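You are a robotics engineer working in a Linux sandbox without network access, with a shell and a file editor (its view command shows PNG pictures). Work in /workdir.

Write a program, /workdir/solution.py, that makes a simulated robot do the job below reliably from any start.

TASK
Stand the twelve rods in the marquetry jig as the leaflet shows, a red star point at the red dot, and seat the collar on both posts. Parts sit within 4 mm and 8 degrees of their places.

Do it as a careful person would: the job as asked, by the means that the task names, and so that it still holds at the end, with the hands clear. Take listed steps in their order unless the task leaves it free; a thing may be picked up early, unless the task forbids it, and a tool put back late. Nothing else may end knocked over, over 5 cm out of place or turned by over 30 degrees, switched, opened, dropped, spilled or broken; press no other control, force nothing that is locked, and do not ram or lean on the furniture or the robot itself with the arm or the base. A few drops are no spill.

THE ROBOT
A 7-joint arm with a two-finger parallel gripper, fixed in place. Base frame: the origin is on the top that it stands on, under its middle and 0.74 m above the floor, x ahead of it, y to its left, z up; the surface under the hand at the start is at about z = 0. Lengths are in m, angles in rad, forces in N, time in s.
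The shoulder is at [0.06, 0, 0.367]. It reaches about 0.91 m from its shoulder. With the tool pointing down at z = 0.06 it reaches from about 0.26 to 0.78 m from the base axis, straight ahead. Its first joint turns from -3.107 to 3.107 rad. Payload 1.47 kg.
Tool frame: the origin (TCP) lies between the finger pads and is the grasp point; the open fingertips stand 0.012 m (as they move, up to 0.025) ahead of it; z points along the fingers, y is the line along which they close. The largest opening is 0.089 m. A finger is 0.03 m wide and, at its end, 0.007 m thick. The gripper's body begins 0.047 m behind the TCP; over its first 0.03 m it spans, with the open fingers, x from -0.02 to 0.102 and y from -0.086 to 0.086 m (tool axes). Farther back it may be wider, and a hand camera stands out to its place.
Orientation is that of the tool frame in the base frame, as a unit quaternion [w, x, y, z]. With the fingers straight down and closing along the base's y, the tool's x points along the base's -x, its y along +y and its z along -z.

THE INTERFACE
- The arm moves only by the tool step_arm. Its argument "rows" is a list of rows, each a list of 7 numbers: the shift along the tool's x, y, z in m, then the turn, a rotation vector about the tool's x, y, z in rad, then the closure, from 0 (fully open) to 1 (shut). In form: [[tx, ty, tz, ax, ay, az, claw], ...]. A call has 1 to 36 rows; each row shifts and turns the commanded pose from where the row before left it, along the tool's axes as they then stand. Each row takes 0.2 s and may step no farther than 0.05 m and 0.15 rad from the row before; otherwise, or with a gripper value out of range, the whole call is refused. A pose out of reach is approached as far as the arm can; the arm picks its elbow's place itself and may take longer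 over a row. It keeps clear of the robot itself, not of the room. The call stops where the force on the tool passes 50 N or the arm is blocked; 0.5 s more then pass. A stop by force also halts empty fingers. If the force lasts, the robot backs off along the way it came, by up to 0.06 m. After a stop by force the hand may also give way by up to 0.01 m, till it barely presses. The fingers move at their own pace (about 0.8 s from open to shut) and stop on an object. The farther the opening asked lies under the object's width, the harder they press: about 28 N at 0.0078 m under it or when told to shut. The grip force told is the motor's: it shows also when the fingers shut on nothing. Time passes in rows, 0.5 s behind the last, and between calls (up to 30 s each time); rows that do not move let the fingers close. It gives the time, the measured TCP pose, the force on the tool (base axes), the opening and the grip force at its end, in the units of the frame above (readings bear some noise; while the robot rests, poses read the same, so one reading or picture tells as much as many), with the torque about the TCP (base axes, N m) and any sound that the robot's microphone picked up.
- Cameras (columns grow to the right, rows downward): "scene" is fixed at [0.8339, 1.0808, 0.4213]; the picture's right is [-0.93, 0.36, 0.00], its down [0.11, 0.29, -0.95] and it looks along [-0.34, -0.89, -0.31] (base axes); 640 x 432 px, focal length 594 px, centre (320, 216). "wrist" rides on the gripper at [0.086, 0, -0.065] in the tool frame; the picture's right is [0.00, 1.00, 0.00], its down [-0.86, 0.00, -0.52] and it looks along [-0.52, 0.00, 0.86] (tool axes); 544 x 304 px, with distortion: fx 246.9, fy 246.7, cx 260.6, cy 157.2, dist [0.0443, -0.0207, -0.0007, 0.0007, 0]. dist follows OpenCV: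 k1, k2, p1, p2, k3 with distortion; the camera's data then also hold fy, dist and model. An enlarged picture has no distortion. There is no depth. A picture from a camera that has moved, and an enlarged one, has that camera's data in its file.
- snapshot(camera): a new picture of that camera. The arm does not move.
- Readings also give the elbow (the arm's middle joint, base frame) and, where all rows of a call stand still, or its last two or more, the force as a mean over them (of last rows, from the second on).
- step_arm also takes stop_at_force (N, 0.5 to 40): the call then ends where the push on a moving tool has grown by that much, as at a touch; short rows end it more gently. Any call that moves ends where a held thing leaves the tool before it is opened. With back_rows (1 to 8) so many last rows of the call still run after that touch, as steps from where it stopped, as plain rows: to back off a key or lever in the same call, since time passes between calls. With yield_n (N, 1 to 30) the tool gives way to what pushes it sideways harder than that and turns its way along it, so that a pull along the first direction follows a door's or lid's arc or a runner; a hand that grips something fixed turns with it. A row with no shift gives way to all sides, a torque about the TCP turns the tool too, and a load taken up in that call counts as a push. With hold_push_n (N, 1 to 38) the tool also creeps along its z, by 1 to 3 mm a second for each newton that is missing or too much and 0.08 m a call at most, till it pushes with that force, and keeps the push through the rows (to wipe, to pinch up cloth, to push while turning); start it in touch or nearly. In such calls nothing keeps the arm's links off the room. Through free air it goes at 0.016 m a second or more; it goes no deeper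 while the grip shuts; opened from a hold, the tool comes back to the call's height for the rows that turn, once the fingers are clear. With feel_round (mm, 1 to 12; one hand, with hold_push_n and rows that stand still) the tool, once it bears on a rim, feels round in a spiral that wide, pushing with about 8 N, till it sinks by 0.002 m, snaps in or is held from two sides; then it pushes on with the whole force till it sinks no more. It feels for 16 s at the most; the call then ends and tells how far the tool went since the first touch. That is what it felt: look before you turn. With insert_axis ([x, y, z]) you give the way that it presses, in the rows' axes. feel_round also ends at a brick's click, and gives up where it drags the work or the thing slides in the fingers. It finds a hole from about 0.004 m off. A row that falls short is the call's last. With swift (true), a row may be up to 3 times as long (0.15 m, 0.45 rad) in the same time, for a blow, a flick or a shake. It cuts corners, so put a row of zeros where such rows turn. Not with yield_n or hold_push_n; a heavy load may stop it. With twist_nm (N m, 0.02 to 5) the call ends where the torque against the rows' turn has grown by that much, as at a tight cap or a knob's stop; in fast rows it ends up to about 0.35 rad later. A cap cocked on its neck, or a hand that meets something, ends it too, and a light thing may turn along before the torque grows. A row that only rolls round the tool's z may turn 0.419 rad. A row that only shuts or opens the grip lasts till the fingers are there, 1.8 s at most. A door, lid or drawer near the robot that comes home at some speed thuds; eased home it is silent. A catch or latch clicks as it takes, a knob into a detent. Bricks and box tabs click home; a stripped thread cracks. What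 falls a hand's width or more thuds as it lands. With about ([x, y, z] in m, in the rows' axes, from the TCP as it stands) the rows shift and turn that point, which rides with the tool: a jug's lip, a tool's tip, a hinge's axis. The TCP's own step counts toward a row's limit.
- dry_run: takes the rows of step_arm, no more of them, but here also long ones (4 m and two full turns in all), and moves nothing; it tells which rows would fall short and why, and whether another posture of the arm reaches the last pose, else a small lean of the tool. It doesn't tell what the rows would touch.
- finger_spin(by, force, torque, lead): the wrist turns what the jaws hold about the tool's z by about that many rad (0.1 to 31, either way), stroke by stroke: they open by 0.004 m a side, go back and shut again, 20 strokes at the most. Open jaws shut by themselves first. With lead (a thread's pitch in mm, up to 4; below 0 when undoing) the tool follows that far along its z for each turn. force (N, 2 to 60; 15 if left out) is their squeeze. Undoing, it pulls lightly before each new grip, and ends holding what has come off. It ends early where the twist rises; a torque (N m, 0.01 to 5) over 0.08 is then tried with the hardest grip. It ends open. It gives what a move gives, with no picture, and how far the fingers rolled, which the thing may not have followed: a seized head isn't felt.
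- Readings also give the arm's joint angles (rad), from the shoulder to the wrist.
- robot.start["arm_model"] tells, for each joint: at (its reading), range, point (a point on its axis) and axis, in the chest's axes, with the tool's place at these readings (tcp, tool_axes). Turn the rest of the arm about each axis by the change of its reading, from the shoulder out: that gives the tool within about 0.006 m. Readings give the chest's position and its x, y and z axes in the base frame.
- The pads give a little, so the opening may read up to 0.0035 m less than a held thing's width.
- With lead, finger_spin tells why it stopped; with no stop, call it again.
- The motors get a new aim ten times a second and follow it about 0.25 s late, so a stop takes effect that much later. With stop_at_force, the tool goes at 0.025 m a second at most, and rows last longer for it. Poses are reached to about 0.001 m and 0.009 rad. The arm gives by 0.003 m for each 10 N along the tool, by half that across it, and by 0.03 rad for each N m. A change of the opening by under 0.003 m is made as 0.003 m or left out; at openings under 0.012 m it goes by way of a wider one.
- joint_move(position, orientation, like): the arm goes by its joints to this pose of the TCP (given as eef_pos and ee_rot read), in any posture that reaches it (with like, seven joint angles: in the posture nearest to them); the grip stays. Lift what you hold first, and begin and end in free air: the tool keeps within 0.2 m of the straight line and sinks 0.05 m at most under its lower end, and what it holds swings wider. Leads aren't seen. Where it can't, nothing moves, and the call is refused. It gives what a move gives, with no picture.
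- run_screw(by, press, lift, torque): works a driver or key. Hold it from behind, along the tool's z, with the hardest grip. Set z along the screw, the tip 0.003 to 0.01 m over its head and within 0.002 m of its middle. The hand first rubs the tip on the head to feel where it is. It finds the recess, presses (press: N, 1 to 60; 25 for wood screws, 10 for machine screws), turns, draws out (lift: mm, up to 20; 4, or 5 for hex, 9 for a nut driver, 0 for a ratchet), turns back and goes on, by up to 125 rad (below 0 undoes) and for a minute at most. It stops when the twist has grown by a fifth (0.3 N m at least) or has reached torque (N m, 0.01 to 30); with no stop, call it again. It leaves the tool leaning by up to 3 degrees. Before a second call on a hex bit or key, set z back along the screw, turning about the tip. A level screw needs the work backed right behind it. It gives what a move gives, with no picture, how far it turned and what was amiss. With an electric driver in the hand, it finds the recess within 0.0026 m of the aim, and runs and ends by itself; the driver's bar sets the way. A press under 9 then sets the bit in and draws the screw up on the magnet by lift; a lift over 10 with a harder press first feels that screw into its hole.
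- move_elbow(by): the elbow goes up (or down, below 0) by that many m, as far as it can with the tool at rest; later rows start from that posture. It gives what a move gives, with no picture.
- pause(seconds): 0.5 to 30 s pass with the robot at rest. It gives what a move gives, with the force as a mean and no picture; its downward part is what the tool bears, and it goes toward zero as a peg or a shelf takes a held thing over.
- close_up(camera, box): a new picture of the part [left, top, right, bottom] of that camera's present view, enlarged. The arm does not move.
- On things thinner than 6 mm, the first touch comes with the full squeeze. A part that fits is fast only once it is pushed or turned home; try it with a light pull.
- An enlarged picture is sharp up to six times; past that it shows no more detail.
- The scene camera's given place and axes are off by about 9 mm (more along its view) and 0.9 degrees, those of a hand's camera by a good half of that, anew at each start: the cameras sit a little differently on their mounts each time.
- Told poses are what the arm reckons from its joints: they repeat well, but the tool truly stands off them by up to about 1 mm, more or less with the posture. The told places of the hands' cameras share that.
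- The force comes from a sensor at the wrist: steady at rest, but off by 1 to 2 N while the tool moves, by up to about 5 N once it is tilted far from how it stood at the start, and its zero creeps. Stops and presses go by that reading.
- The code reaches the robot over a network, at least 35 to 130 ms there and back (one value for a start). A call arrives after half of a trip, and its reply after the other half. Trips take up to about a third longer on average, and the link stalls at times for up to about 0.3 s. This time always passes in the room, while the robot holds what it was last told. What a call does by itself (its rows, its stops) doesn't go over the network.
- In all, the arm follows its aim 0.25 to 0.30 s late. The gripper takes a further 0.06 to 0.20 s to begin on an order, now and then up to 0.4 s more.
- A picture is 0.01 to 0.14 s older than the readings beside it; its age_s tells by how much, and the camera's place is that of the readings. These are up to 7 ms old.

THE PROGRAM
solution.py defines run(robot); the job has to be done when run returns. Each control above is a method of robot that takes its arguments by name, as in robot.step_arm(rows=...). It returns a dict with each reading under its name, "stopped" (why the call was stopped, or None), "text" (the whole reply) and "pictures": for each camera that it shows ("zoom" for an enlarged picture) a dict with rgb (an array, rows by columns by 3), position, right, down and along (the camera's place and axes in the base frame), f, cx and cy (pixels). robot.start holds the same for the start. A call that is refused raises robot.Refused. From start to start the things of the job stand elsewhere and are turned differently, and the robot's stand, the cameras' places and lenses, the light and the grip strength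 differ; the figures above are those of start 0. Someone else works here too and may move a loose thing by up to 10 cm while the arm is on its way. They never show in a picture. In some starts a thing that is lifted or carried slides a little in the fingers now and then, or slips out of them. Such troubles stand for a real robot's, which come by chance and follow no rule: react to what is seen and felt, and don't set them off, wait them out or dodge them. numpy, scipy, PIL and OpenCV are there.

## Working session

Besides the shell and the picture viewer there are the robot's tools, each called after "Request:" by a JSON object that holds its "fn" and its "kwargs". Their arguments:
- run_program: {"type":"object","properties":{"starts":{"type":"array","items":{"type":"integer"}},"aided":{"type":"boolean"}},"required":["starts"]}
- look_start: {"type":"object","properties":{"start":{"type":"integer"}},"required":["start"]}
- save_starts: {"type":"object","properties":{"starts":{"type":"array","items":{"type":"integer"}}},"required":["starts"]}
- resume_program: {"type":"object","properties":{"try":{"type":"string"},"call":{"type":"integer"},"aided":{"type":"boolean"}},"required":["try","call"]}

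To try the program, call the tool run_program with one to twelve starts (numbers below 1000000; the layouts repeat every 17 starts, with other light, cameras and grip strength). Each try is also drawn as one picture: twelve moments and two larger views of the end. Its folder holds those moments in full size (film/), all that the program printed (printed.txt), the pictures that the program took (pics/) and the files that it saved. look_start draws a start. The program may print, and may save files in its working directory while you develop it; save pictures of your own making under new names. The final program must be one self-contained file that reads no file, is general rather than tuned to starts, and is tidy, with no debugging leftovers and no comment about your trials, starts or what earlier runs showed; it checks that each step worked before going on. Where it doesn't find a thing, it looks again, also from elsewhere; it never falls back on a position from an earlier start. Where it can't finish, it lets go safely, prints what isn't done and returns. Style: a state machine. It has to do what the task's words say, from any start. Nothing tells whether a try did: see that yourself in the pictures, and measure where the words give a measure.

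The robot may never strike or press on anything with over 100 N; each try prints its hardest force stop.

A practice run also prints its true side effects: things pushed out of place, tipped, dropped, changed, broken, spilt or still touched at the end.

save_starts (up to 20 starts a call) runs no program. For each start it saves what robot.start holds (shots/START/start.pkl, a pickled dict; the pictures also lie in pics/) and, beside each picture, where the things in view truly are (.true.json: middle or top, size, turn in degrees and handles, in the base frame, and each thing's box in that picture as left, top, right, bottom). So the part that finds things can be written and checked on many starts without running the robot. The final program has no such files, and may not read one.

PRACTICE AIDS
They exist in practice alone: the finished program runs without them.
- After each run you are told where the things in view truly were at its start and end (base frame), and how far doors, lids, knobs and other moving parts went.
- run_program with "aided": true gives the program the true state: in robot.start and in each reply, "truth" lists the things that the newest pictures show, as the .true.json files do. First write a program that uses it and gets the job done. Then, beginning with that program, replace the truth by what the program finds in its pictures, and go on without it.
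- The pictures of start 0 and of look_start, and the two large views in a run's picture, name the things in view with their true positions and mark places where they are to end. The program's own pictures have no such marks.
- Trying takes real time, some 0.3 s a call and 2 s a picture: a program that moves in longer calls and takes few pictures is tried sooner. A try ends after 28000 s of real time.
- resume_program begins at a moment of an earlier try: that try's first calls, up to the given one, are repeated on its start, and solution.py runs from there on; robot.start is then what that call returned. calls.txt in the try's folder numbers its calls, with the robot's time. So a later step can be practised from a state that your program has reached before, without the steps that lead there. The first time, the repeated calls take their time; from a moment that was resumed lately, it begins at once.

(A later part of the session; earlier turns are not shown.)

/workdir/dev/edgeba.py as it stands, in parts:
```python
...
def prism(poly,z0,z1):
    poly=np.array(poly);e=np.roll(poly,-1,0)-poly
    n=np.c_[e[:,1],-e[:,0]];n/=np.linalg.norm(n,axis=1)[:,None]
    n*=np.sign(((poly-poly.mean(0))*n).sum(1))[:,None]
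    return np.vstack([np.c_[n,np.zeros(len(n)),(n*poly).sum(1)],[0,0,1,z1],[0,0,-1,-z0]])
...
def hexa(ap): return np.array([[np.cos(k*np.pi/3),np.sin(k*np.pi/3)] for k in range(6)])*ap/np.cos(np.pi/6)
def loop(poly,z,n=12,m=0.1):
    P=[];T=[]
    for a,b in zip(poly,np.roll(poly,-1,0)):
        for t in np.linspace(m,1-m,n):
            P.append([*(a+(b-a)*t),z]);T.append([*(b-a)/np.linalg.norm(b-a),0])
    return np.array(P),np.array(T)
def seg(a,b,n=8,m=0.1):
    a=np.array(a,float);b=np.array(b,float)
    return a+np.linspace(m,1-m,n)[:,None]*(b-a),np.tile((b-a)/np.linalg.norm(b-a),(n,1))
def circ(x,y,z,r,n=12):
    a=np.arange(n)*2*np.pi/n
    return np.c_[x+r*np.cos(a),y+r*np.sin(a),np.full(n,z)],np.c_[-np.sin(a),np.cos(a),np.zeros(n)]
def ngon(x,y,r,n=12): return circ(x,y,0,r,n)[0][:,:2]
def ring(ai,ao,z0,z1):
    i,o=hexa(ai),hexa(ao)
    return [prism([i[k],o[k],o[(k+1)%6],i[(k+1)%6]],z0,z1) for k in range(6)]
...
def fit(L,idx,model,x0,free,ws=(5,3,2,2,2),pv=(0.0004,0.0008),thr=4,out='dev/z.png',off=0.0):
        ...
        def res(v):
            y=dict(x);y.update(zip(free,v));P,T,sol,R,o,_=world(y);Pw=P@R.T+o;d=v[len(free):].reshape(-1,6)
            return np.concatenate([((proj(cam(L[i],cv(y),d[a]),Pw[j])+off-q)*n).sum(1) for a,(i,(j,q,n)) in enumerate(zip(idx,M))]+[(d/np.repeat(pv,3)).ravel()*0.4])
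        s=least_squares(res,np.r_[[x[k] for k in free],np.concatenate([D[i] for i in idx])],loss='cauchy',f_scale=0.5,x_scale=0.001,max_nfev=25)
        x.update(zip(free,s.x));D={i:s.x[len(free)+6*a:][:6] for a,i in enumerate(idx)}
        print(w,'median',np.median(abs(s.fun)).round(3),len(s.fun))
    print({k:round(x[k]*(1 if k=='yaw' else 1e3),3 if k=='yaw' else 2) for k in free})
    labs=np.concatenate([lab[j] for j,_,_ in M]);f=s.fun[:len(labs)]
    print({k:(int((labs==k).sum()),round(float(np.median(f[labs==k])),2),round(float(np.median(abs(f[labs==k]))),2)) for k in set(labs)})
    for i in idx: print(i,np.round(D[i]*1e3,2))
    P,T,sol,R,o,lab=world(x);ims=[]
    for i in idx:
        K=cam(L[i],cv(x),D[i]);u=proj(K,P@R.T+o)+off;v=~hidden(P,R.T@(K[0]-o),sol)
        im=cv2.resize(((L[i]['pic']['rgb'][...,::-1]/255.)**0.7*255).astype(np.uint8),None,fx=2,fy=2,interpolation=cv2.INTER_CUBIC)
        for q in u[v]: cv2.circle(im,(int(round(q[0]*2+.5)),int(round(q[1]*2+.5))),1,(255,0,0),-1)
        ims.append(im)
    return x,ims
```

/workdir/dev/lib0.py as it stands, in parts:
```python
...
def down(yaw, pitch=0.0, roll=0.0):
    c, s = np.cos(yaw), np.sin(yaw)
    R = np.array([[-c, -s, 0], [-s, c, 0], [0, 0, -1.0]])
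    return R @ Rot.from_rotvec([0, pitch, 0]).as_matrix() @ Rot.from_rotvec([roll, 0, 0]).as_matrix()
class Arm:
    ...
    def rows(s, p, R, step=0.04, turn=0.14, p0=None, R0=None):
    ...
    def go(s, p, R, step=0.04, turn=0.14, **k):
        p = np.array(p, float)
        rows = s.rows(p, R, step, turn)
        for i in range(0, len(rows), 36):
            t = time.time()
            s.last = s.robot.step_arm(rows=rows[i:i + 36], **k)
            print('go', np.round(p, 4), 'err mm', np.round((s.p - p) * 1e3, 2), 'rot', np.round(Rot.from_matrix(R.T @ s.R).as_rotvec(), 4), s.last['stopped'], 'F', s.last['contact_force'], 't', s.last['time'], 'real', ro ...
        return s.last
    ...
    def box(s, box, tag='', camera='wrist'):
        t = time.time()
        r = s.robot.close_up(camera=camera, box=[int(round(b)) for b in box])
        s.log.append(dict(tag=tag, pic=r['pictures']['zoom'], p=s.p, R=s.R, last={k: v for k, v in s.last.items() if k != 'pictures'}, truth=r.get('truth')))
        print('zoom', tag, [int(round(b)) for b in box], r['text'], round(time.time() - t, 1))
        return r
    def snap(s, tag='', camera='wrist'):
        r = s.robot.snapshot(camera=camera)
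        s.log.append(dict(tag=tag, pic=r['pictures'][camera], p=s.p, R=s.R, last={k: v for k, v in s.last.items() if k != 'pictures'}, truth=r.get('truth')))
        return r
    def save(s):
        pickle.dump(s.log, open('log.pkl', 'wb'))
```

View /workdir/dev/z.png

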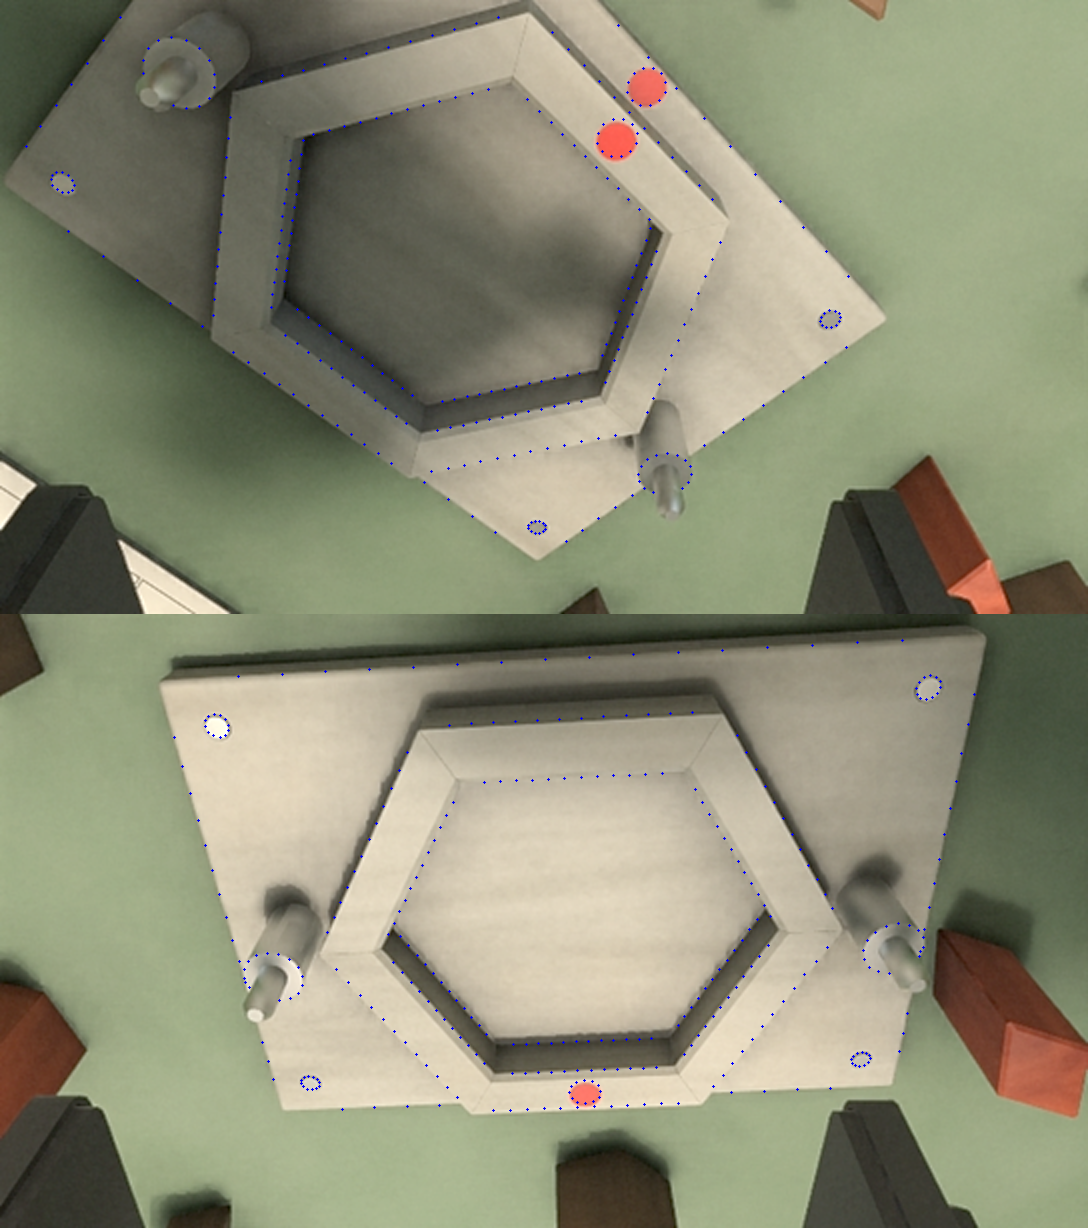

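```bash
cd /workdir; sed -i 's/print({k:round(x\[k\]\*(1 if k==.yaw. else 1e3),3 if k==.yaw. else 2) for k in free})/print({k:round(float(x[k])*(1 if k=="yaw" else 1e3),3 if k=="yaw" else 2) for k in free})/; s/print({k:(int((labs==k)/print({str(k):(int((labs==k)/; s/    for i in idx: print(i,np.round(D\[i\]\*1e3,2))/    print("view sd",np.round(np.std(list(D.values()),0)*1e3,2))/' dev/edgeba.py
cat > dev/fitjig.py <<'E'
import sys;sys.path.insert(0,'dev')
from edgeba import *
L=pickle.load(open('runs/003_start0/log.pkl','rb'))
x0=dict(cx=.0099,cy=-.00045,cz=-.0019,rx=-.010,ry=.004,rz=-.0036,X=.5053,Y=.13125,Z=0,yaw=.785,zp=.0113,zw=.028,zc=.026,ai=.0487,ac=.0503,ao=.0635,d1=.057,d2=.0693,rd=.005,sx=.0922,sy=.0622,rs=.003,px=.084,lx=.1044,ly=.0747,zs=.038,rp=.008,zf=.012,zd=.028,zd2=.012,zsc=.012)
def model(x):
    g=type('g',(),x);rect=np.array([[1,1],[-1,1],[-1,-1],[1,-1]])*[g.lx,g.ly]
    p=dict(it=loop(hexa(g.ai),g.zc),ib=loop(hexa(g.ai),g.zf),ot=loop(hexa(g.ao),g.zw),pl=loop(rect,g.zp,16),d1=circ(0,g.d1,g.zd,g.rd),d2=circ(0,g.d2,g.zd2,g.rd))
    for a in(1,-1):
        p[f'sh{a}']=circ(a*g.px,0,g.zs,g.rp,16)
        for b in(1,-1): p[f's{a}{b}']=circ(a*g.sx,b*g.sy,g.zsc,g.rs)
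    sol=ring(g.ai,g.ao,0,g.zc)+ring(g.ac,g.ao,0,g.zw)+[prism(ngon(a*g.px,0,g.rp),0,g.zs) for a in(1,-1)]+[prism(ngon(a*g.px,0,.004),0,.054) for a in(1,-1)]
    return p,sol
for off in (0,-0.5):
  x,ims=fit(L,[1,3,4,5,6,7,8,9],model,x0,[k for k in x0 if k not in('Z','ac')],ws=(4,3,2,2),off=off)
c={k:x[k] for k in('cx','cy','cz','rx','ry','rz')}
def rod(x):
    g=type('g',(),x)
    def rh(w,t): 
        a=w/np.sin(np.pi/3);Lg=a*np.sqrt(3)/2
        return np.array([[Lg,0],[0,a/2],[-Lg,0],[0,-a/2]])
    r=rh(g.w,0)
    p=dict(top=loop(r,g.zt,16),inn=loop(rh(g.w2,0),g.z2,16),bot=loop(r,g.zb,16))
    for k in(0,2): p[f'a{k}']=seg([g.tip*(1-k),0,0],[g.tip*(1-k),0,.05],16)
    for k in(1,3): p[f'o{k}']=seg([0,g.ob*(2-k),0],[0,g.ob*(2-k),.05],16)
    return p,[prism(rh(g.w-0.001,0),0,g.zt)]
r0=dict(c,X=.399,Y=-.107,Z=0,yaw=np.radians(-146),w=.0235,zt=.049,w2=.021,z2=.05,zb=0.0005,tip=.0225,ob=.0135)
x,ims=fit(L,[13,14,15],rod,r0,[k for k in r0 if k not in c and k!='Z'],ws=(10,6,3,2,2),off=-0.5,thr=3)
cv2.imwrite('dev/z.png',np.hstack([i[:,350:800] for i in ims]))
def collar(x):
    g=type('g',(),x)
    p=dict(it=loop(hexa(g.ai),g.zt),ot=loop(hexa(g.ao),g.zt),ib=loop(hexa(g.ai2),g.zb),ob=loop(hexa(g.ao),0))
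    sol=ring(g.ai,g.ao,0,g.zt)
    for a in(1,-1):
        p[f'h{a}']=circ(a*g.px,0,g.zk,g.rh)
        for b in(1,-1): p[f's{a}{b}']=seg([a*.065,b*g.tw,g.zk],[a*g.lx,b*g.tw,g.zk],12)
        p[f'e{a}']=seg([a*g.lx,g.tw,g.zk],[a*g.lx,-g.tw,g.zk])
        sol.append(prism([[a*.06,g.tw],[a*g.lx,g.tw],[a*g.lx,-g.tw],[a*.06,-g.tw]],0,g.zk))
    return p,sol
r0=dict(c,X=.461,Y=-.212,Z=0,yaw=np.radians(-124),ai=.049,ai2=.049,ao=.058,zt=.013,zb=0.001,px=.084,rh=.0045,tw=.0125,lx=.1,zk=.013)
x,ims=fit(L,[10,11,12],collar,r0,[k for k in r0 if k not in c and k!='Z'],ws=(6,4,3,2,2),off=-0.5,thr=3)
cv2.imwrite('dev/z2.png',np.vstack(ims[:2]))
E
time python3 dev/fitjig.py | grep -v median
```

```text
{'cx': 10.01, 'cy': -0.26, 'cz': -1.88, 'rx': -9.56, 'ry': 4.13, 'rz': -3.93, 'X': 505.36, 'Y': 131.4, 'yaw': 0.786, 'zp': 11.04, 'zw': 27.94, 'zc': 25.97, 'ai': 48.73, 'ao': 63.7, 'd1': 57.22, 'd2': 69.45, 'rd': 4.9, 'sx': 91.74, 'sy': 61.96, 'rs': 3.01, 'px': 83.88, 'lx': 104.48, 'ly': 74.69, 'zs': 38.0, 'rp': 7.95, 'zf': 12.15, 'zd': 28.17, 'zd2': 12.44, 'zsc': 12.33}
{'s1-1': (84, -0.03, 0.27), 's-1-1': (60, -0.05, 0.34), 'sh-1': (74, -0.01, 0.14), 'it': (555, -0.01, 0.07), 'd1': (96, -0.03, 0.09), 's11': (95, 0.12, 0.44), 'ot': (550, 0.01, 0.09), 'pl': (355, 0.02, 0.13), 's-11': (24, 0.01, 0.4), 'd2': (57, 0.05, 0.15), 'ib': (358, 0.03, 0.08), 'sh1': (104, -0.04, 0.13)}
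view sd [0.17 0.25 0.19 0.7  0.89 0.67]
{'cx': 9.67, 'cy': -0.45, 'cz': -1.74, 'rx': -8.94, 'ry': 3.72, 'rz': -6.52, 'X': 505.41, 'Y': 131.35, 'yaw': 0.788, 'zp': 10.88, 'zw': 27.77, 'zc': 25.81, 'ai': 48.74, 'ao': 63.72, 'd1': 57.22, 'd2': 69.46, 'rd': 4.9, 'sx': 91.75, 'sy': 61.96, 'rs': 3.01, 'px': 83.9, 'lx': 104.5, 'ly': 74.7, 'zs': 37.83, 'rp': 7.96, 'zf': 11.99, 'zd': 28.01, 'zd2': 12.29, 'zsc': 12.19}
{'s1-1': (84, -0.01, 0.26), 's-1-1': (60, -0.04, 0.34), 'sh-1': (74, -0.01, 0.13), 'it': (554, -0.01, 0.06), 'd1': (96, -0.03, 0.09), 's11': (95, 0.13, 0.45), 'ot': (549, 0.0, 0.09), 'pl': (355, 0.02, 0.13), 's-11': (24, 0.01, 0.41), 'd2': (57, 0.04, 0.14), 'ib': (357, 0.03, 0.08), 'sh1': (103, -0.05, 0.14)}
view sd [0.15 0.29 0.17 0.8  0.53 0.59]
{'X': 399.32, 'Y': -106.23, 'yaw': -2.547, 'w': 23.66, 'zt': 48.22, 'w2': 23.66, 'z2': 48.22, 'zb': 0.66, 'tip': 22.8, 'ob': 13.64}
{'a2': (32, -0.59, 0.77), 'bot': (80, -0.01, 0.06), 'top': (191, 0.02, 0.06), 'a0': (26, -0.06, 0.14), 'inn': (191, 0.01, 0.06), 'o1': (17, 0.02, 0.03), 'o3': (46, 0.07, 0.09)}
view sd [ 0.19  1.86  0.36 12.12  0.24  0.33]
{'X': 461.86, 'Y': -210.88, 'yaw': -2.155, 'ai': 48.94, 'ai2': 49.0, 'ao': 57.82, 'zt': 12.96, 'zb': 2.95, 'px': 83.79, 'rh': 4.73, 'tw': 11.86, 'lx': 99.59, 'zk': 12.4}
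{'ob': (61, -0.01, 0.11), 's1-1': (33, -0.01, 0.07), 'e-1': (20, -0.07, 0.09), 's-1-1': (35, -0.06, 0.09), 'it': (196, -0.0, 0.08), 's11': (24, 0.08, 0.14), 'h-1': (36, -0.01, 0.12), 'ot': (177, 0.02, 0.14), 's-11': (35, 0.03, 0.08), 'h1': (36, -0.09, 0.23), 'ib': (118, 0.02, 0.12), 'e1': (23, 0.09, 0.11)}
view sd [0.11 0.09 0.08 0.59 0.35 0.71]
real	1m4.950s
user	1m14.351s
sys	0m0.414s
```

View /workdir/dev/z.png

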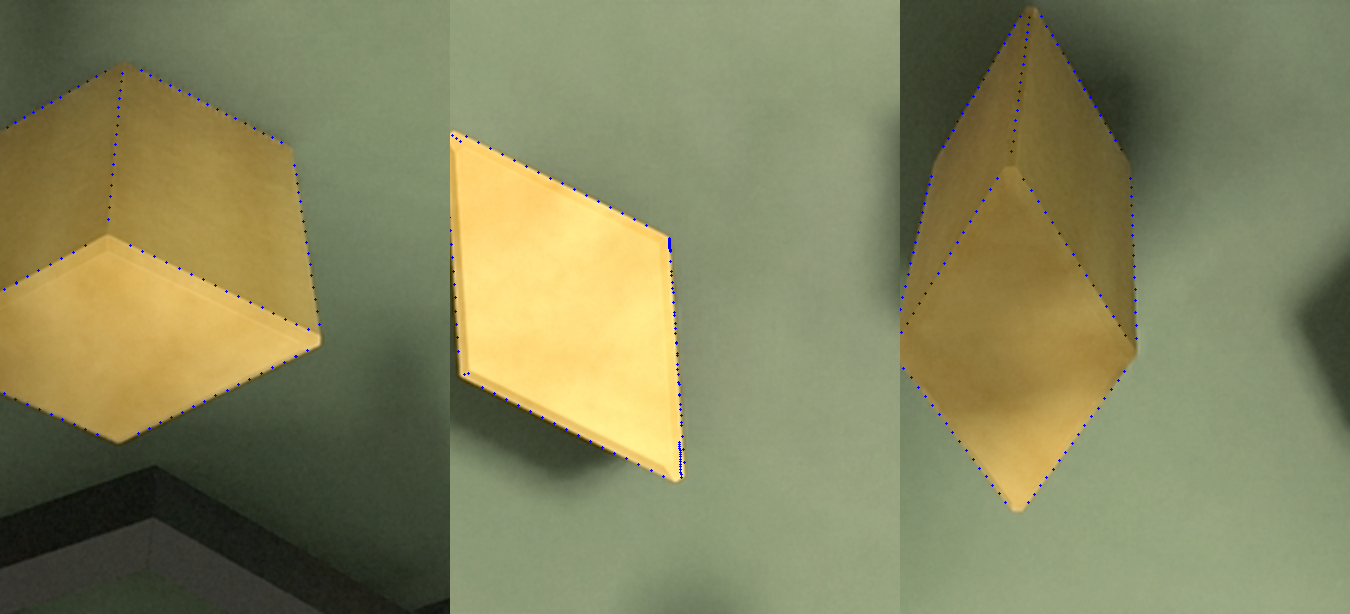

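View /workdir/dev/z2.png

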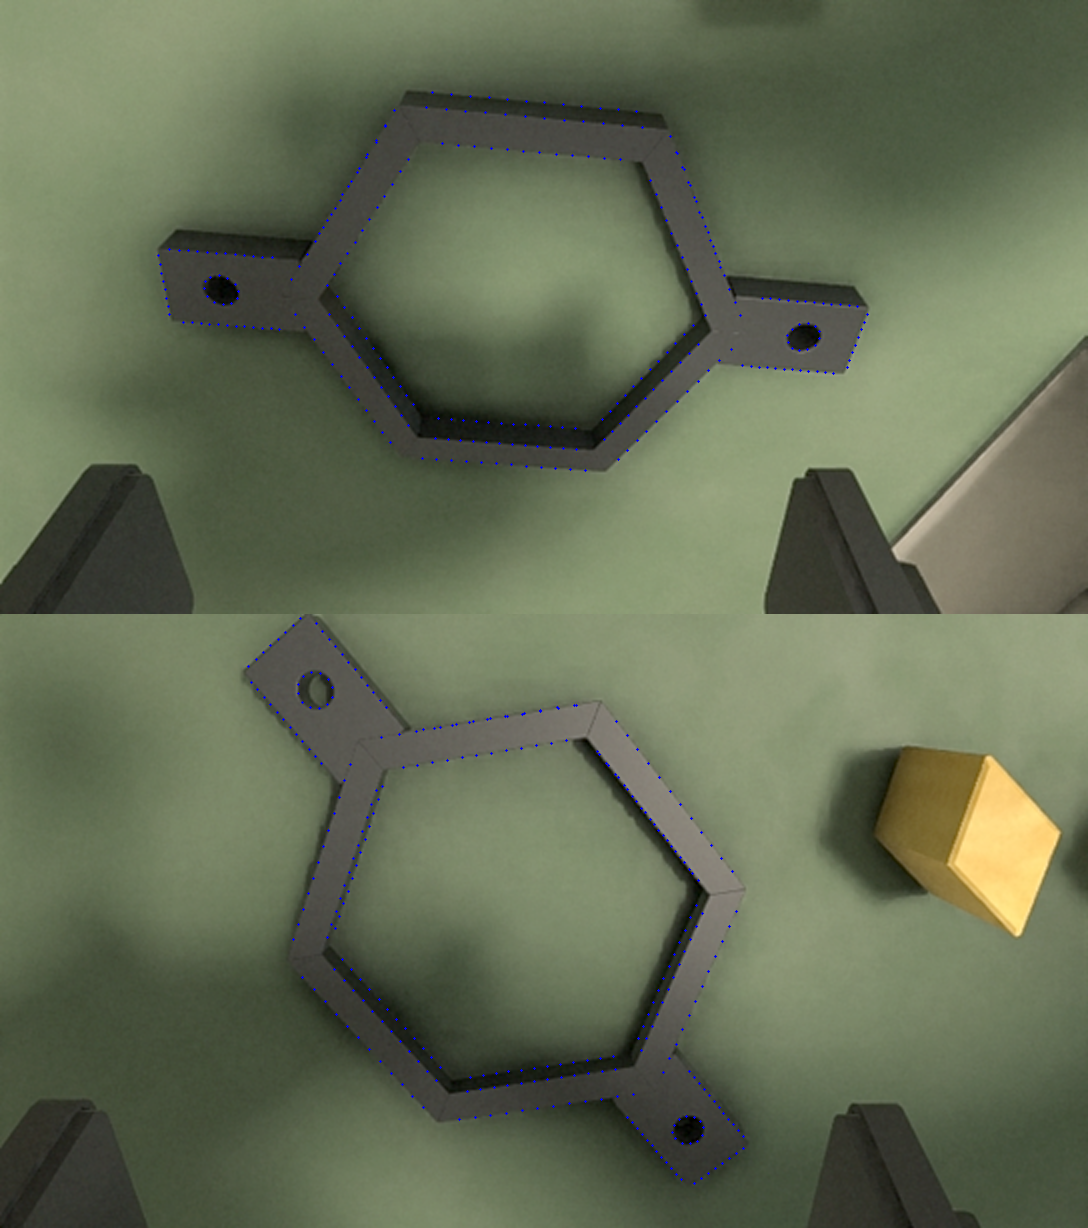

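```bash
cd /workdir
cat > dev/e2.py <<'E'
def run(robot):
    a = Arm(robot)
    def err(p, R, tag=''):
        print(tag, 'e', np.round((a.p - p) * 1e3, 2), np.round(Rot.from_matrix(R.T @ a.R).as_rotvec() * 1e3, 1), a.last['contact_force'], a.last['finger_gap'], a.last['finger_force'], a.last['time'], a.last['stopped'])
    def step(rows, **k):
        a.last = robot.step_arm(rows=rows, **k)
    p = np.array([0.45, 0.0, 0.15]); R = down(0.8)
    a.go(p, R)
    for i in range(2):
        step([[0, 0, 0, 0, 0, 0, 0]] * 2); err(p, R, 'zero')
    for i in range(5):
        step(a.rows(p, R)); err(p, R, 'corr')
    for i in range(8):
        step([[0.0002, 0, 0, 0, 0, 0, 0]]); err(p, R, 'x+.2')
    for i in range(8):
        step([[-0.0002, 0, 0, 0, 0, 0, 0]]); err(p, R, 'x-.2')
    for i in range(5):
        step([[0, 0, 0.005, 0, 0, 0, 0]] * 2); err(p, R, 'z+10')
    for i in range(3):
        step([[0, 0, 0, 0, 0, 0.004, 0]]); err(p, R, 'rz+4')
    for c in (0.0, 0.3, 0.5, 0.6, 0.65, 0.7, 0.73, 1.0):
        a.claw = c
        a.go([0.47, -0.03, 0.04], R)
        step([[0, 0, 0, 0, 0, 0, c]] * 3)
        step([[0, 0, 0.002, 0, 0, 0, c]] * 18, stop_at_force=3); err(0 * p, R, f'touch {c}')
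        a.go([0.47, -0.03, 0.04], R)
    a.claw = 0.5
    a.go([0.47, -0.03, 0.12], R)
    Y = np.array([0.3993, -0.1065, 0])
    R = down(np.radians(-146 + 180 + 30))
    a.go(Y + [0, 0, 0.12], R); a.box([130, 130, 390, 300], 'pre')
    a.go(Y + [0, 0, 0.064], R, step=0.02)
    step(a.rows(Y + [0, 0, 0.064], R)); err(Y, R)
    a.box([130, 150, 390, 300], 'at')
    a.claw = 1.0
    step([[0, 0, 0, 0, 0, 0, 1]]); err(Y, R, 'closed')
    a.box([130, 150, 390, 300], 'grip')
    a.go(Y + [0, 0, 0.13], R); err(Y, R, 'lifted')
    a.box([130, 150, 390, 300], 'lifted')
    a.go(Y + [0, 0, 0.074], R)
    a.claw = 0.68
    step([[0, 0, 0, 0, 0, 0, a.claw]]); err(Y, R, 'dropped')
    a.box([130, 150, 390, 300], 'dropped')
    a.go(Y + [0, 0, 0.13], R)
    C = np.array([0.4617, -0.2112, 0]); yaw = -2.155
    T = C + 0.085 * np.array([np.cos(yaw), np.sin(yaw), 0])
    R = down(yaw + np.pi)
    a.claw = 0.5
    a.go(T + [0, 0, 0.13], R)
    a.go(T + [0, 0, 0.026], R, step=0.02)
    step(a.rows(T + [0, 0, 0.026], R)); err(T, R)
    a.claw = 1.0
    step([[0, 0, 0, 0, 0, 0, 1]]); err(T, R, 'closed')
    a.snap('cgrip')
    a.go(T + [0, 0, 0.10], R, step=0.02)
    a.last = robot.pause(seconds=2); err(T, R, 'lifted'); print(a.last['torque'])
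    print([t for t in a.snap('clift')['truth'] if 'collar' in t['name']])
    a.last = robot.pause(seconds=20); err(T, R, 'lifted')
    print([t for t in a.snap('clift')['truth'] if 'collar' in t['name']])
    a.box([200, 130, 350, 230], 'side', 'scene')
    a.save()
E
cat dev/lib0.py dev/e2.py > solution.py
```

```text
(no output)
```

Request:
{"fn": "run_program", "kwargs": {"starts": [0], "aided": true}}

```text
start 0: the program ran to its end; ended at 120 s after 89 calls; force stops 0; side effects: yosegi collar is still touched; picture: runs/004_start0/film.png
truly, at the start (base frame, m): red marquetry rod middle [0.611, 0.288, 0.025], turned 178.0 degrees; yellow marquetry rod middle [0.261, 0.191, 0.025], turned 151.0 degrees; red marquetry rod middle [0.781, 0.219, 0.025], turned -160.0 degrees; yellow marquetry rod middle [0.741, 0.449, 0.025], turned -90.0 degrees; red marquetry rod middle [0.39, 0.067, 0.025], turned -8.0 degrees; yellow marquetry rod middle [0.399, -0.107, 0.025], turned -146.0 degrees; brown marquetry rod middle [0.511, 0.347, 0.025], turned -91.0 degrees; brown marquetry rod middle [0.68, 0.171, 0.025], turned 169.0 degrees; brown marquetry rod middle [0.66, 0.343, 0.025], turned -31.0 degrees; brown marquetry rod middle [0.411, 0.211, 0.025], turned -150.0 degrees; brown marquetry rod middle [0.189, 0.062, 0.025], turned -92.0 degrees; brown marquetry rod middle [0.385, -0.037, 0.025], turned -150.0 degrees; clamping collar middle [0.461, -0.212, 0.007], turned -124.0 degrees
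truly, at the end (base frame, m): red marquetry rod middle [0.611, 0.288, 0.025], turned 178.0 degrees; yellow marquetry rod middle [0.261, 0.191, 0.025], turned 151.0 degrees; red marquetry rod middle [0.781, 0.219, 0.025], turned -160.0 degrees; yellow marquetry rod middle [0.741, 0.449, 0.025], turned -90.0 degrees; red marquetry rod middle [0.39, 0.067, 0.025], turned -8.0 degrees; yellow marquetry rod middle [0.354, -0.118, 0.012], turned -116.0 degrees; brown marquetry rod middle [0.511, 0.347, 0.025], turned -91.0 degrees; brown marquetry rod middle [0.68, 0.171, 0.025], turned 169.0 degrees; brown marquetry rod middle [0.66, 0.343, 0.025], turned -31.0 degrees; brown marquetry rod middle [0.411, 0.211, 0.025], turned -150.0 degrees; brown marquetry rod middle [0.189, 0.062, 0.025], turned -92.0 degrees; brown marquetry rod middle [0.385, -0.037, 0.025], turned -150.0 degrees; clamping collar middle [0.461, -0.212, 0.08], turned -124.0 degrees
2 real 0.7 q [-0.726, 0.325, 0.332, 2.62, -0.466, 0.243, 2.061]
 e [ 0.5 -0.4 64.2] [7.8 2.5 2.6] [0.3, -0.6, 3.5] 0.0464 0.2 81.9 None
zoom at [130, 150, 390, 300] 2.07 times; it has an f, cx and cy of its own 0.4
closed e [-0.8 -0.2 62.6] [-0.6 -2.8  2.6] [-0.2, 0.3, 0.1] 0.0 21.2 83.4 None
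zoom grip [130, 150, 390, 300] 2.07 times; it has an f, cx and cy of its own 0.4
go [ 0.3993 -0.1065  0.13  ] err mm [-1.   0.2 -0.2] rot [ 0.0021 -0.0034  0.0026] None F [-0.1, -0.3, -0.1] t 84.6 real 0.5 q [-0.901, 0.059, 0.581, 2.669, -0.073, 0.422, 1.773]
lifted e [ -1.    0.2 129.8] [ 2.1 -3.4  2.6] [-0.1, -0.3, -0.1] 0.0 21.2 84.6 None
zoom lifted [130, 150, 390, 300] 2.07 times; it has an f, cx and cy of its own 0.3
go [ 0.3993 -0.1065  0.074 ] err mm [ 1.1 -0.4 -0.1] rot [0.0002 0.0072 0.0026] None F [-0.1, -0.2, 0.4] t 85.7 real 0.5 q [-0.77, 0.293, 0.38, 2.628, -0.45, 0.264, 2.059]
dropped e [ 0.8  0.  74.3] [3.  6.6 2.6] [-0.2, 0.0, -0.1] 0.0279 0.1 87.0 None
zoom dropped [130, 150, 390, 300] 2.07 times; it has an f, cx and cy of its own 0.4
go [ 0.3993 -0.1065  0.13  ] err mm [ 0.2 -0.3  0.5] rot [ 0.0004 -0.0045  0.0015] None F [0.0, 0.3, 0.5] t 88.1 real 0.4 q [-0.911, 0.061, 0.59, 2.663, -0.077, 0.429, 1.775]
go [ 0.4148 -0.2821  0.13  ] err mm [ 0.08  0.8  -0.2 ] rot [-0.0037  0.0026 -0.006 ] None F [-0.1, -0.2, 0.1] t 90.4 real 0.9 q [-1.079, 0.325, 0.396, 2.302, -0.241, 0.553, 1.653]
go [ 0.4148 -0.2821  0.026 ] err mm [ 0.38 -0.4   0.4 ] rot [0.0045 0.0001 0.0011] None F [-0.3, 0.2, 0.1] t 92.2 real 0.7 q [-0.955, 0.616, 0.229, 2.248, -0.435, 0.314, 1.805]
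 e [ 0.48 -0.1  26.2 ] [4.5 0.1 1.1] [-0.1, -0.2, 0.2] 0.0449 0.0 93.8 None
closed e [ 0.58 -0.1  26.  ] [-2.7  0.8  1.1] [-0.4, -0.1, 0.2] 0.024 27.7 95.2 None
go [ 0.4148 -0.2821  0.1   ] err mm [-0.62  0.1  -0.1 ] rot [-0.0054  0.0016  0.0011] None F [-0.3, 0.1, -0.3] t 96.6 real 1.2 q [-1.073, 0.41, 0.375, 2.297, -0.323, 0.487, 1.721]
lifted e [-0.32  0.   99.7 ] [-2.7  0.8  1.1] [-0.3, 0.0, -0.4] 0.024 28.0 99.2 None
[-0.02, -0.02, 0.01]
[{'name': 'clamping collar', 'centre': [0.461, -0.212, 0.08], 'size': [0.2, 0.116, 0.013], 'yaw': -124.0, 'tilt': 0, 'foot_top_z': [0.074, 0.087]}]
lifted e [-0.32  0.   99.7 ] [-2.7  0.8  1.1] [-0.2, 0.0, -0.5] 0.024 27.8 119.8 None
[{'name': 'clamping collar', 'centre': [0.461, -0.212, 0.08], 'size': [0.2, 0.116, 0.013], 'yaw': -124.0, 'tilt': 0, 'foot_top_z': [0.074, 0.087]}]
zoom side [200, 130, 350, 230] 4.27 times; it has an f, cx and cy of its own 0.5
```

```bash
cd /workdir; grep -v '^go' runs/004_start0/printed.txt | cut -c1-150 | head -44; grep '^go' runs/004_start0/printed.txt | tail -12 | head -5| cut -c1-200; cat > dev/mont.py <<'E'
import pickle,cv2,numpy as np,sys
L=pickle.load(open(sys.argv[1],'rb'));idx=eval(sys.argv[2]) if len(sys.argv)>2 else range(len(L));nc=int(sys.argv[3]) if len(sys.argv)>3 else 3
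ims=[]
for i in idx:
    l=L[i];im=cv2.resize(np.ascontiguousarray(l['pic']['rgb'][...,::-1]),(544,307),interpolation=cv2.INTER_AREA);cv2.putText(im,f"{i} {l['tag']}",(5,20),0,0.6,(0,0,255),2);ims.append(im)
while len(ims)%nc: ims.append(ims[0]*0)
cv2.imwrite('dev/z.png',np.vstack([np.hstack(ims[i:i+nc]) for i in range(0,len(ims),nc)]))
E
python3 dev/mont.py runs/004_start0/log.pkl "[0,1,2,5,6,8]"
```

```text
zero e [ 0.  -0.6  0.3] [ 1.8  0.8 -1.1] [0.0, 0.1, 0.2] 0.0889 0.0 4.5 None
zero e [ 0.  -0.6  0.3] [ 1.8  0.8 -1.1] [0.0, 0.0, 0.1] 0.0889 0.1 5.5 None
corr e [ 0.1  0.3 -0.7] [1.8 0.8 0.7] [0.1, 0.0, -0.2] 0.0889 0.0 6.3 None
corr e [0.4 0.3 0.2] [ 1.8  0.8 -1.1] [0.1, -0.1, 0.0] 0.0889 0.1 7.1 None
corr e [-0.1 -0.6  0.4] [-7.9  3.2  0.7] [0.0, -0.1, -0.3] 0.0889 0.1 7.9 None
corr e [0.2 0.1 0.2] [ 2.6 -1.1 -1.1] [-0.1, -0.1, -0.1] 0.0889 0.0 8.7 None
corr e [ 0.   0.1 -0.8] [1.8 0.8 0.7] [-0.2, 0.0, -0.1] 0.0889 0.1 9.4 None
x+.2 e [ 0.   0.1 -0.8] [1.8 0.8 0.7] [-0.2, 0.0, 0.1] 0.0889 0.0 10.2 None
x+.2 e [ 0.   0.1 -0.8] [1.8 0.8 0.7] [-0.2, 0.1, 0.2] 0.0889 0.0 11.0 None
x+.2 e [ 0.   0.1 -0.8] [1.8 0.8 0.7] [-0.1, -0.1, 0.4] 0.0889 0.1 11.8 None
x+.2 e [-0.7 -0.9 -1. ] [1.8 0.8 0.7] [-0.1, 0.0, 0.1] 0.0889 0.1 12.6 None
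x+.2 e [-0.7 -0.8 -0.9] [1.8 0.8 0.7] [-0.2, 0.0, 0.0] 0.0889 0.1 13.3 None
x+.2 e [-0.7 -0.8 -1. ] [1.8 0.8 0.7] [-0.1, -0.1, 0.1] 0.0889 0.1 14.1 None
x+.2 e [-1.4 -0.3 -1.3] [ 1.8  0.8 -1.1] [0.0, 0.1, 0.1] 0.0889 0.0 14.9 None
x+.2 e [-1.4 -0.4 -1.3] [1.8 0.8 0.7] [-0.2, 0.2, -0.1] 0.0889 0.1 15.7 None
x-.2 e [-1.4 -0.4 -1.3] [1.8 0.8 0.7] [-0.2, 0.0, 0.2] 0.0889 0.1 16.4 None
x-.2 e [-1.4 -0.4 -1.3] [ 1.8  0.8 -1.1] [0.1, 0.0, 0.2] 0.0889 0.0 17.2 None
x-.2 e [-1.4 -0.4 -1.3] [1.8 0.8 0.7] [-0.1, 0.2, 0.1] 0.0889 0.1 18.0 None
x-.2 e [-1.4 -0.4 -1.3] [1.8 0.8 0.7] [0.0, 0.2, 0.1] 0.0889 0.0 18.8 None
x-.2 e [-1.4 -0.4 -1.3] [1.8 0.8 0.7] [-0.2, 0.3, 0.2] 0.0889 0.2 19.6 None
x-.2 e [-0.4  0.4  0. ] [ 1.8  0.8 -1.1] [-0.1, 0.1, 0.2] 0.0889 0.1 20.3 None
x-.2 e [-0.5  0.3  0. ] [ 1.8  0.8 -1.1] [-0.1, 0.1, -0.2] 0.0889 0.1 21.1 None
x-.2 e [-0.4  0.3  0. ] [1.8 0.8 0.7] [-0.2, 0.3, -0.1] 0.0889 0.0 21.9 None
z+10 e [  0.    0.3 -10.6] [ 1.8  0.8 -1.1] [0.4, -0.1, 0.0] 0.0889 0.0 22.9 None
z+10 e [ -0.5   0.5 -20.4] [1.8 0.8 0.7] [-0.1, 0.0, 0.2] 0.0889 0.0 23.8 None
z+10 e [ -0.3   0.1 -31. ] [1.8 0.8 0.7] [0.0, -0.1, 0.1] 0.0889 0.0 24.8 None
z+10 e [ -0.2   0.2 -40.7] [1.8 0.8 0.7] [0.0, -0.4, 0.0] 0.0889 0.0 25.8 None
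z+10 e [ -0.7   0.1 -51.3] [ 1.8  0.8 -1.1] [-0.1, 0.2, 0.0] 0.0889 0.0 26.8 None
rz+4 e [ -0.5   0.1 -51.1] [1.8 0.8 9.6] [-0.1, 0.0, 0.2] 0.0889 0.0 27.6 None
rz+4 e [ -0.5   0.2 -51.1] [1.8 0.8 7.8] [0.0, 0.3, 0.2] 0.0889 0.1 28.4 None
rz+4 e [ -0.5   0.2 -51.1] [1.8 0.8 7.8] [-0.3, 0.1, 0.1] 0.0889 0.0 29.1 None
touch 0.0 e [470.6 -29.5  12.5] [-1.1 -2.6  7. ] [0.1, 0.3, 0.7] 0.0889 0.0 35.2 stopped in row 16: the force on the tool changed by as much as was as
touch 0.3 e [471.  -30.3  20.8] [ 0.8 -1.8 -1.1] [-0.3, 0.0, 0.5] 0.062 0.0 41.7 stopped in row 12: the force on the tool changed by as much as was as
touch 0.5 e [471.1 -30.   23.8] [-1.8 -0.8 -1.1] [-0.4, -0.2, 1.7] 0.044 0.2 47.7 stopped in row 10: the force on the tool changed by as much as was a
touch 0.6 e [470.3 -30.1  24.7] [-1.1 -2.6  0.7] [-0.1, 0.0, 0.5] 0.0361 0.0 53.5 stopped in row 10: the force on the tool changed by as much as was a
touch 0.65 e [471.1 -30.2  25.1] [ 0.8 -1.8  0.7] [0.2, 0.2, 0.1] 0.0308 0.0 59.2 stopped in row 10: the force on the tool changed by as much as was a
touch 0.7 e [470.5 -30.7  25.1] [ 0.8 -1.8  0.7] [0.1, 0.3, 0.1] 0.0268 0.0 65.0 stopped in row 9: the force on the tool changed by as much as was ask
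touch 0.73 e [471.1 -29.7  25.4] [ 0.8 -1.8  0.7] [0.1, 0.1, 0.0] 0.024 0.1 70.6 stopped in row 9: the force on the tool changed by as much as was ask
touch 1.0 e [470.8 -29.8  24.4] [ 0.8 -1.8 -7.4] [-0.2, -0.1, 0.3] 0.0 22.2 76.7 stopped in row 10: the force on the tool changed by as much as was as
zoom pre [130, 130, 390, 300] 1.82 times; it has an f, cx and cy of its own 0.4
 e [ 0.5 -0.4 64.2] [7.8 2.5 2.6] [0.3, -0.6, 3.5] 0.0464 0.2 81.9 None
zoom at [130, 150, 390, 300] 2.07 times; it has an f, cx and cy of its own 0.4
closed e [-0.8 -0.2 62.6] [-0.6 -2.8  2.6] [-0.2, 0.3, 0.1] 0.0 21.2 83.4 None
zoom grip [130, 150, 390, 300] 2.07 times; it has an f, cx and cy of its own 0.4
go [ 0.47 -0.03  0.04] err mm [-0.7  0.  -0.6] rot [-0.0011 -0.0026  0.0007] None F [0.1, 0.0, -0.1] t 71.4 real 0.4 q [-0.44, 0.511, 0.283, 2.41, -0.524, 0.272, 2.658]
go [ 0.47 -0.03  0.04] err mm [ 0.8 -0.8  0.5] rot [ 0.0008 -0.0018 -0.0074] None F [0.0, 0.0, -0.1] t 72.8 real 0.5 q [-0.445, 0.51, 0.288, 2.407, -0.522, 0.278, 2.646]
go [ 0.47 -0.03  0.04] err mm [-1.7 -0.7 -0.3] rot [-0.0089  0.0006  0.0007] None F [-0.3, 0.1, -0.2] t 77.4 real 0.5 q [-0.443, 0.51, 0.286, 2.409, -0.503, 0.283, 2.637]
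go [ 0.47 -0.03  0.12] err mm [1.1 0.1 0.4] rot [0.004  0.006  0.0007] None F [0.5, -0.4, 0.4] t 78.6 real 0.5 q [-0.569, 0.255, 0.469, 2.457, -0.265, 0.471, 2.468]
go [ 0.3993 -0.1065  0.12  ] err mm [-0.2  0.6 -0.2] rot [ 0.0015 -0.0061  0.0043] None F [-0.3, 0.0, -0.2] t 79.8 real 0.5 q [-0.819, 0.099, 0.492, 2.667, -0.113, 0.387, 1.805]
```

View /workdir/dev/z.png

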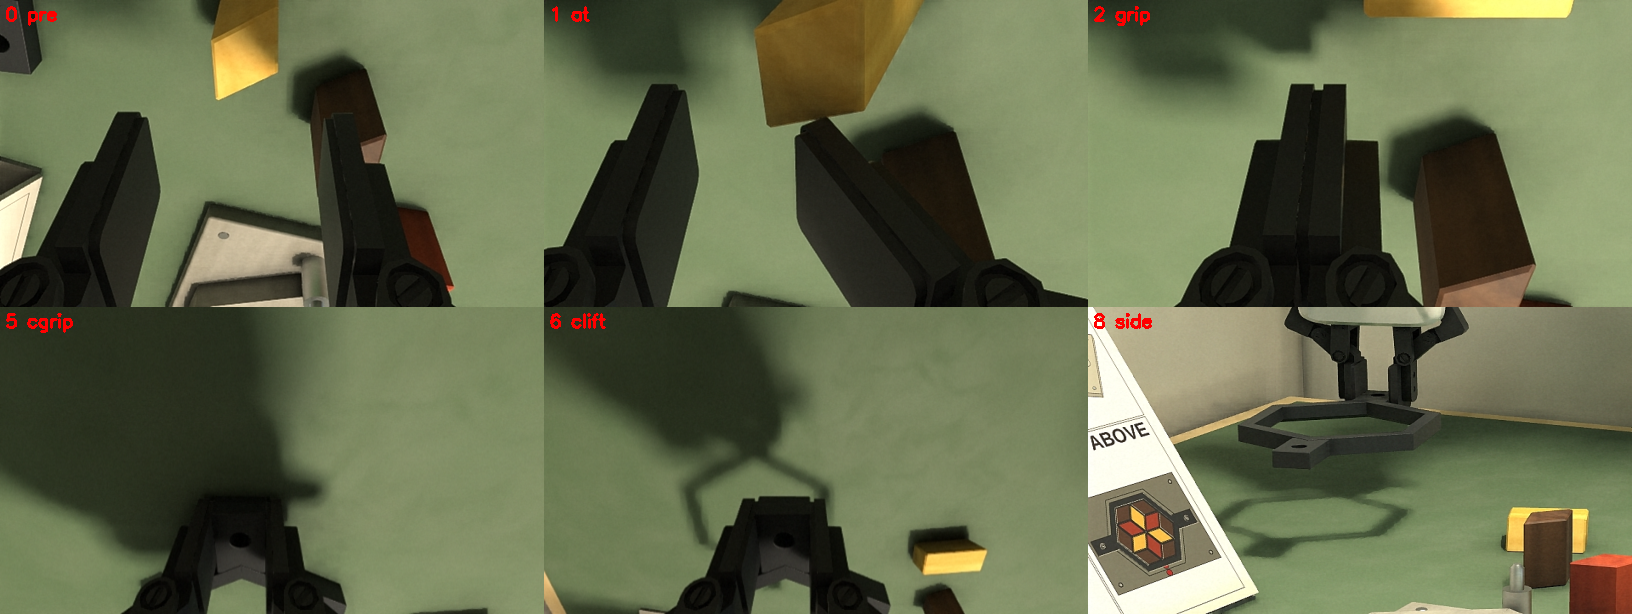

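```bash
cd /workdir; grep -A4 'zoom pre' runs/004_start0/printed.txt | cut -c1-220; ls runs/004_start0/film; python3 -c "
import pickle
L=pickle.load(open('runs/004_start0/log.pkl','rb'))
for l in L[:3]:
    print(l['tag'],l['p'],l['last']['ee_rot'],l['last']['torque'],[(t['name'][0],t['centre'],t['yaw'],t['tilt']) for t in l['truth'] if abs(t['centre'][1]+0.08)<0.07])
import cv2,numpy as np,glob
fs=sorted(glob.glob('runs/004_start0/film/*'))
print(cv2.imread(fs[7]).shape)
cv2.imwrite('dev/z.png',np.hstack([cv2.resize(cv2.imread(f)[100:260,230:400],None,fx=3,fy=3,interpolation=cv2.INTER_CUBIC) for f in fs[7:9]]))
"
```

```text
zoom pre [130, 130, 390, 300] 1.82 times; it has an f, cx and cy of its own 0.4
go [ 0.3993 -0.1065  0.064 ] err mm [ 0.8 -0.1  0.9] rot [-0.0049  0.004  -0.0074] None F [1.3, 0.8, 3.5] t 81.2 real 0.7 q [-0.726, 0.325, 0.332, 2.62, -0.466, 0.243, 2.061]
 e [ 0.5 -0.4 64.2] [7.8 2.5 2.6] [0.3, -0.6, 3.5] 0.0464 0.2 81.9 None
zoom at [130, 150, 390, 300] 2.07 times; it has an f, cx and cy of its own 0.4
closed e [-0.8 -0.2 62.6] [-0.6 -2.8  2.6] [-0.2, 0.3, 0.1] 0.0 21.2 83.4 None
00_0s.png
01_11s.png
02_16s.png
03_28s.png
04_42s.png
05_53s.png
06_59s.png
07_71s.png
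08_82s.png
09_92s.png
10_99s.png
11_120s.png
pre [ 0.3991 -0.1059  0.1198] [0.003, -0.528, 0.849, 0.001] [0.0, -0.04, 0.02] [('y', [0.399, -0.107, 0.025], -146.0, 0), ('b', [0.385, -0.037, 0.025], -150.0, 0)]
at [ 0.3998 -0.1069  0.0642] [0.001, -0.529, 0.849, -0.004] [-0.01, 0.04, 0.03] [('y', [0.372, -0.123, 0.027], -141.0, 24), ('b', [0.385, -0.037, 0.025], -150.0, 0)]
grip [ 0.3985 -0.1067  0.0626] [0.001, -0.529, 0.849, 0.001] [-0.03, -0.02, 0.01] [('y', [0.354, -0.118, 0.012], -116.0, 90), ('b', [0.385, -0.037, 0.025], -150.0, 0)]
(400, 640, 3)
```

View /workdir/dev/z.png

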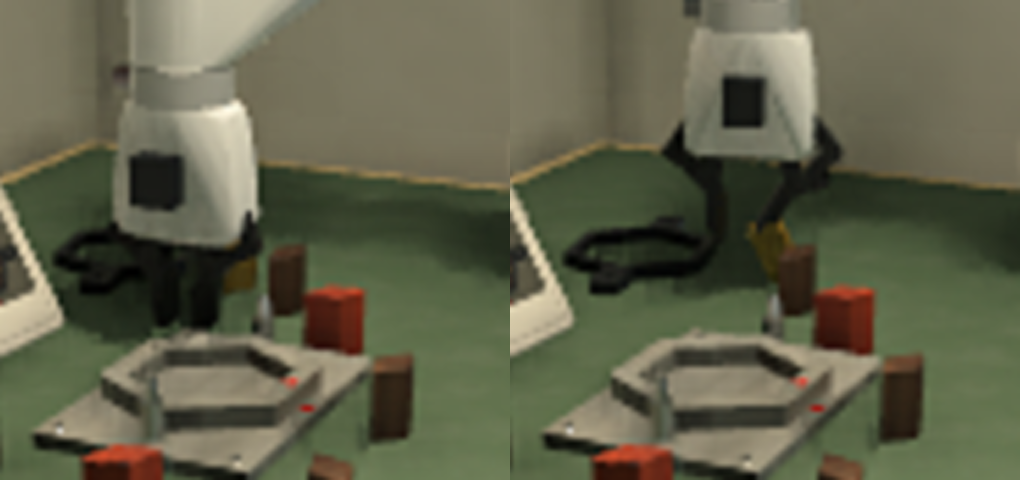

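```bash
cd /workdir; sed -n 66,76p runs/004_start0/calls.txt; cat > dev/e3.py <<'E'
def run(robot):
    a = Arm(robot); a.claw = 0.5
    def show():
        r = a.snap('s')
        print('   ', r.get('time'), [(t['name'][0], t['centre'], t['yaw'], t['tilt']) for t in r['truth'] if abs(t['centre'][1] + 0.11) < 0.05])
    Y = np.array([0.3993, -0.1065, 0]); R = down(np.radians(64))
    show()
    robot.pause(seconds=3); show()
    for z in (0.11, 0.10, 0.09, 0.082):
        a.go(Y + [0, 0, z], R); show()
    a.save()
E
cat dev/lib0.py dev/e3.py > solution.py; grep -n close_up runs/004_start0/calls.txt | head -1
```

```text
66 79.8 s step_arm
67 79.9 s close_up
68 81.2 s step_arm
69 81.9 s step_arm
70 82.0 s close_up
71 83.4 s step_arm
72 83.6 s close_up
73 84.6 s step_arm
74 84.7 s close_up
75 85.7 s step_arm
76 87.0 s step_arm
67:67 79.9 s close_up
```

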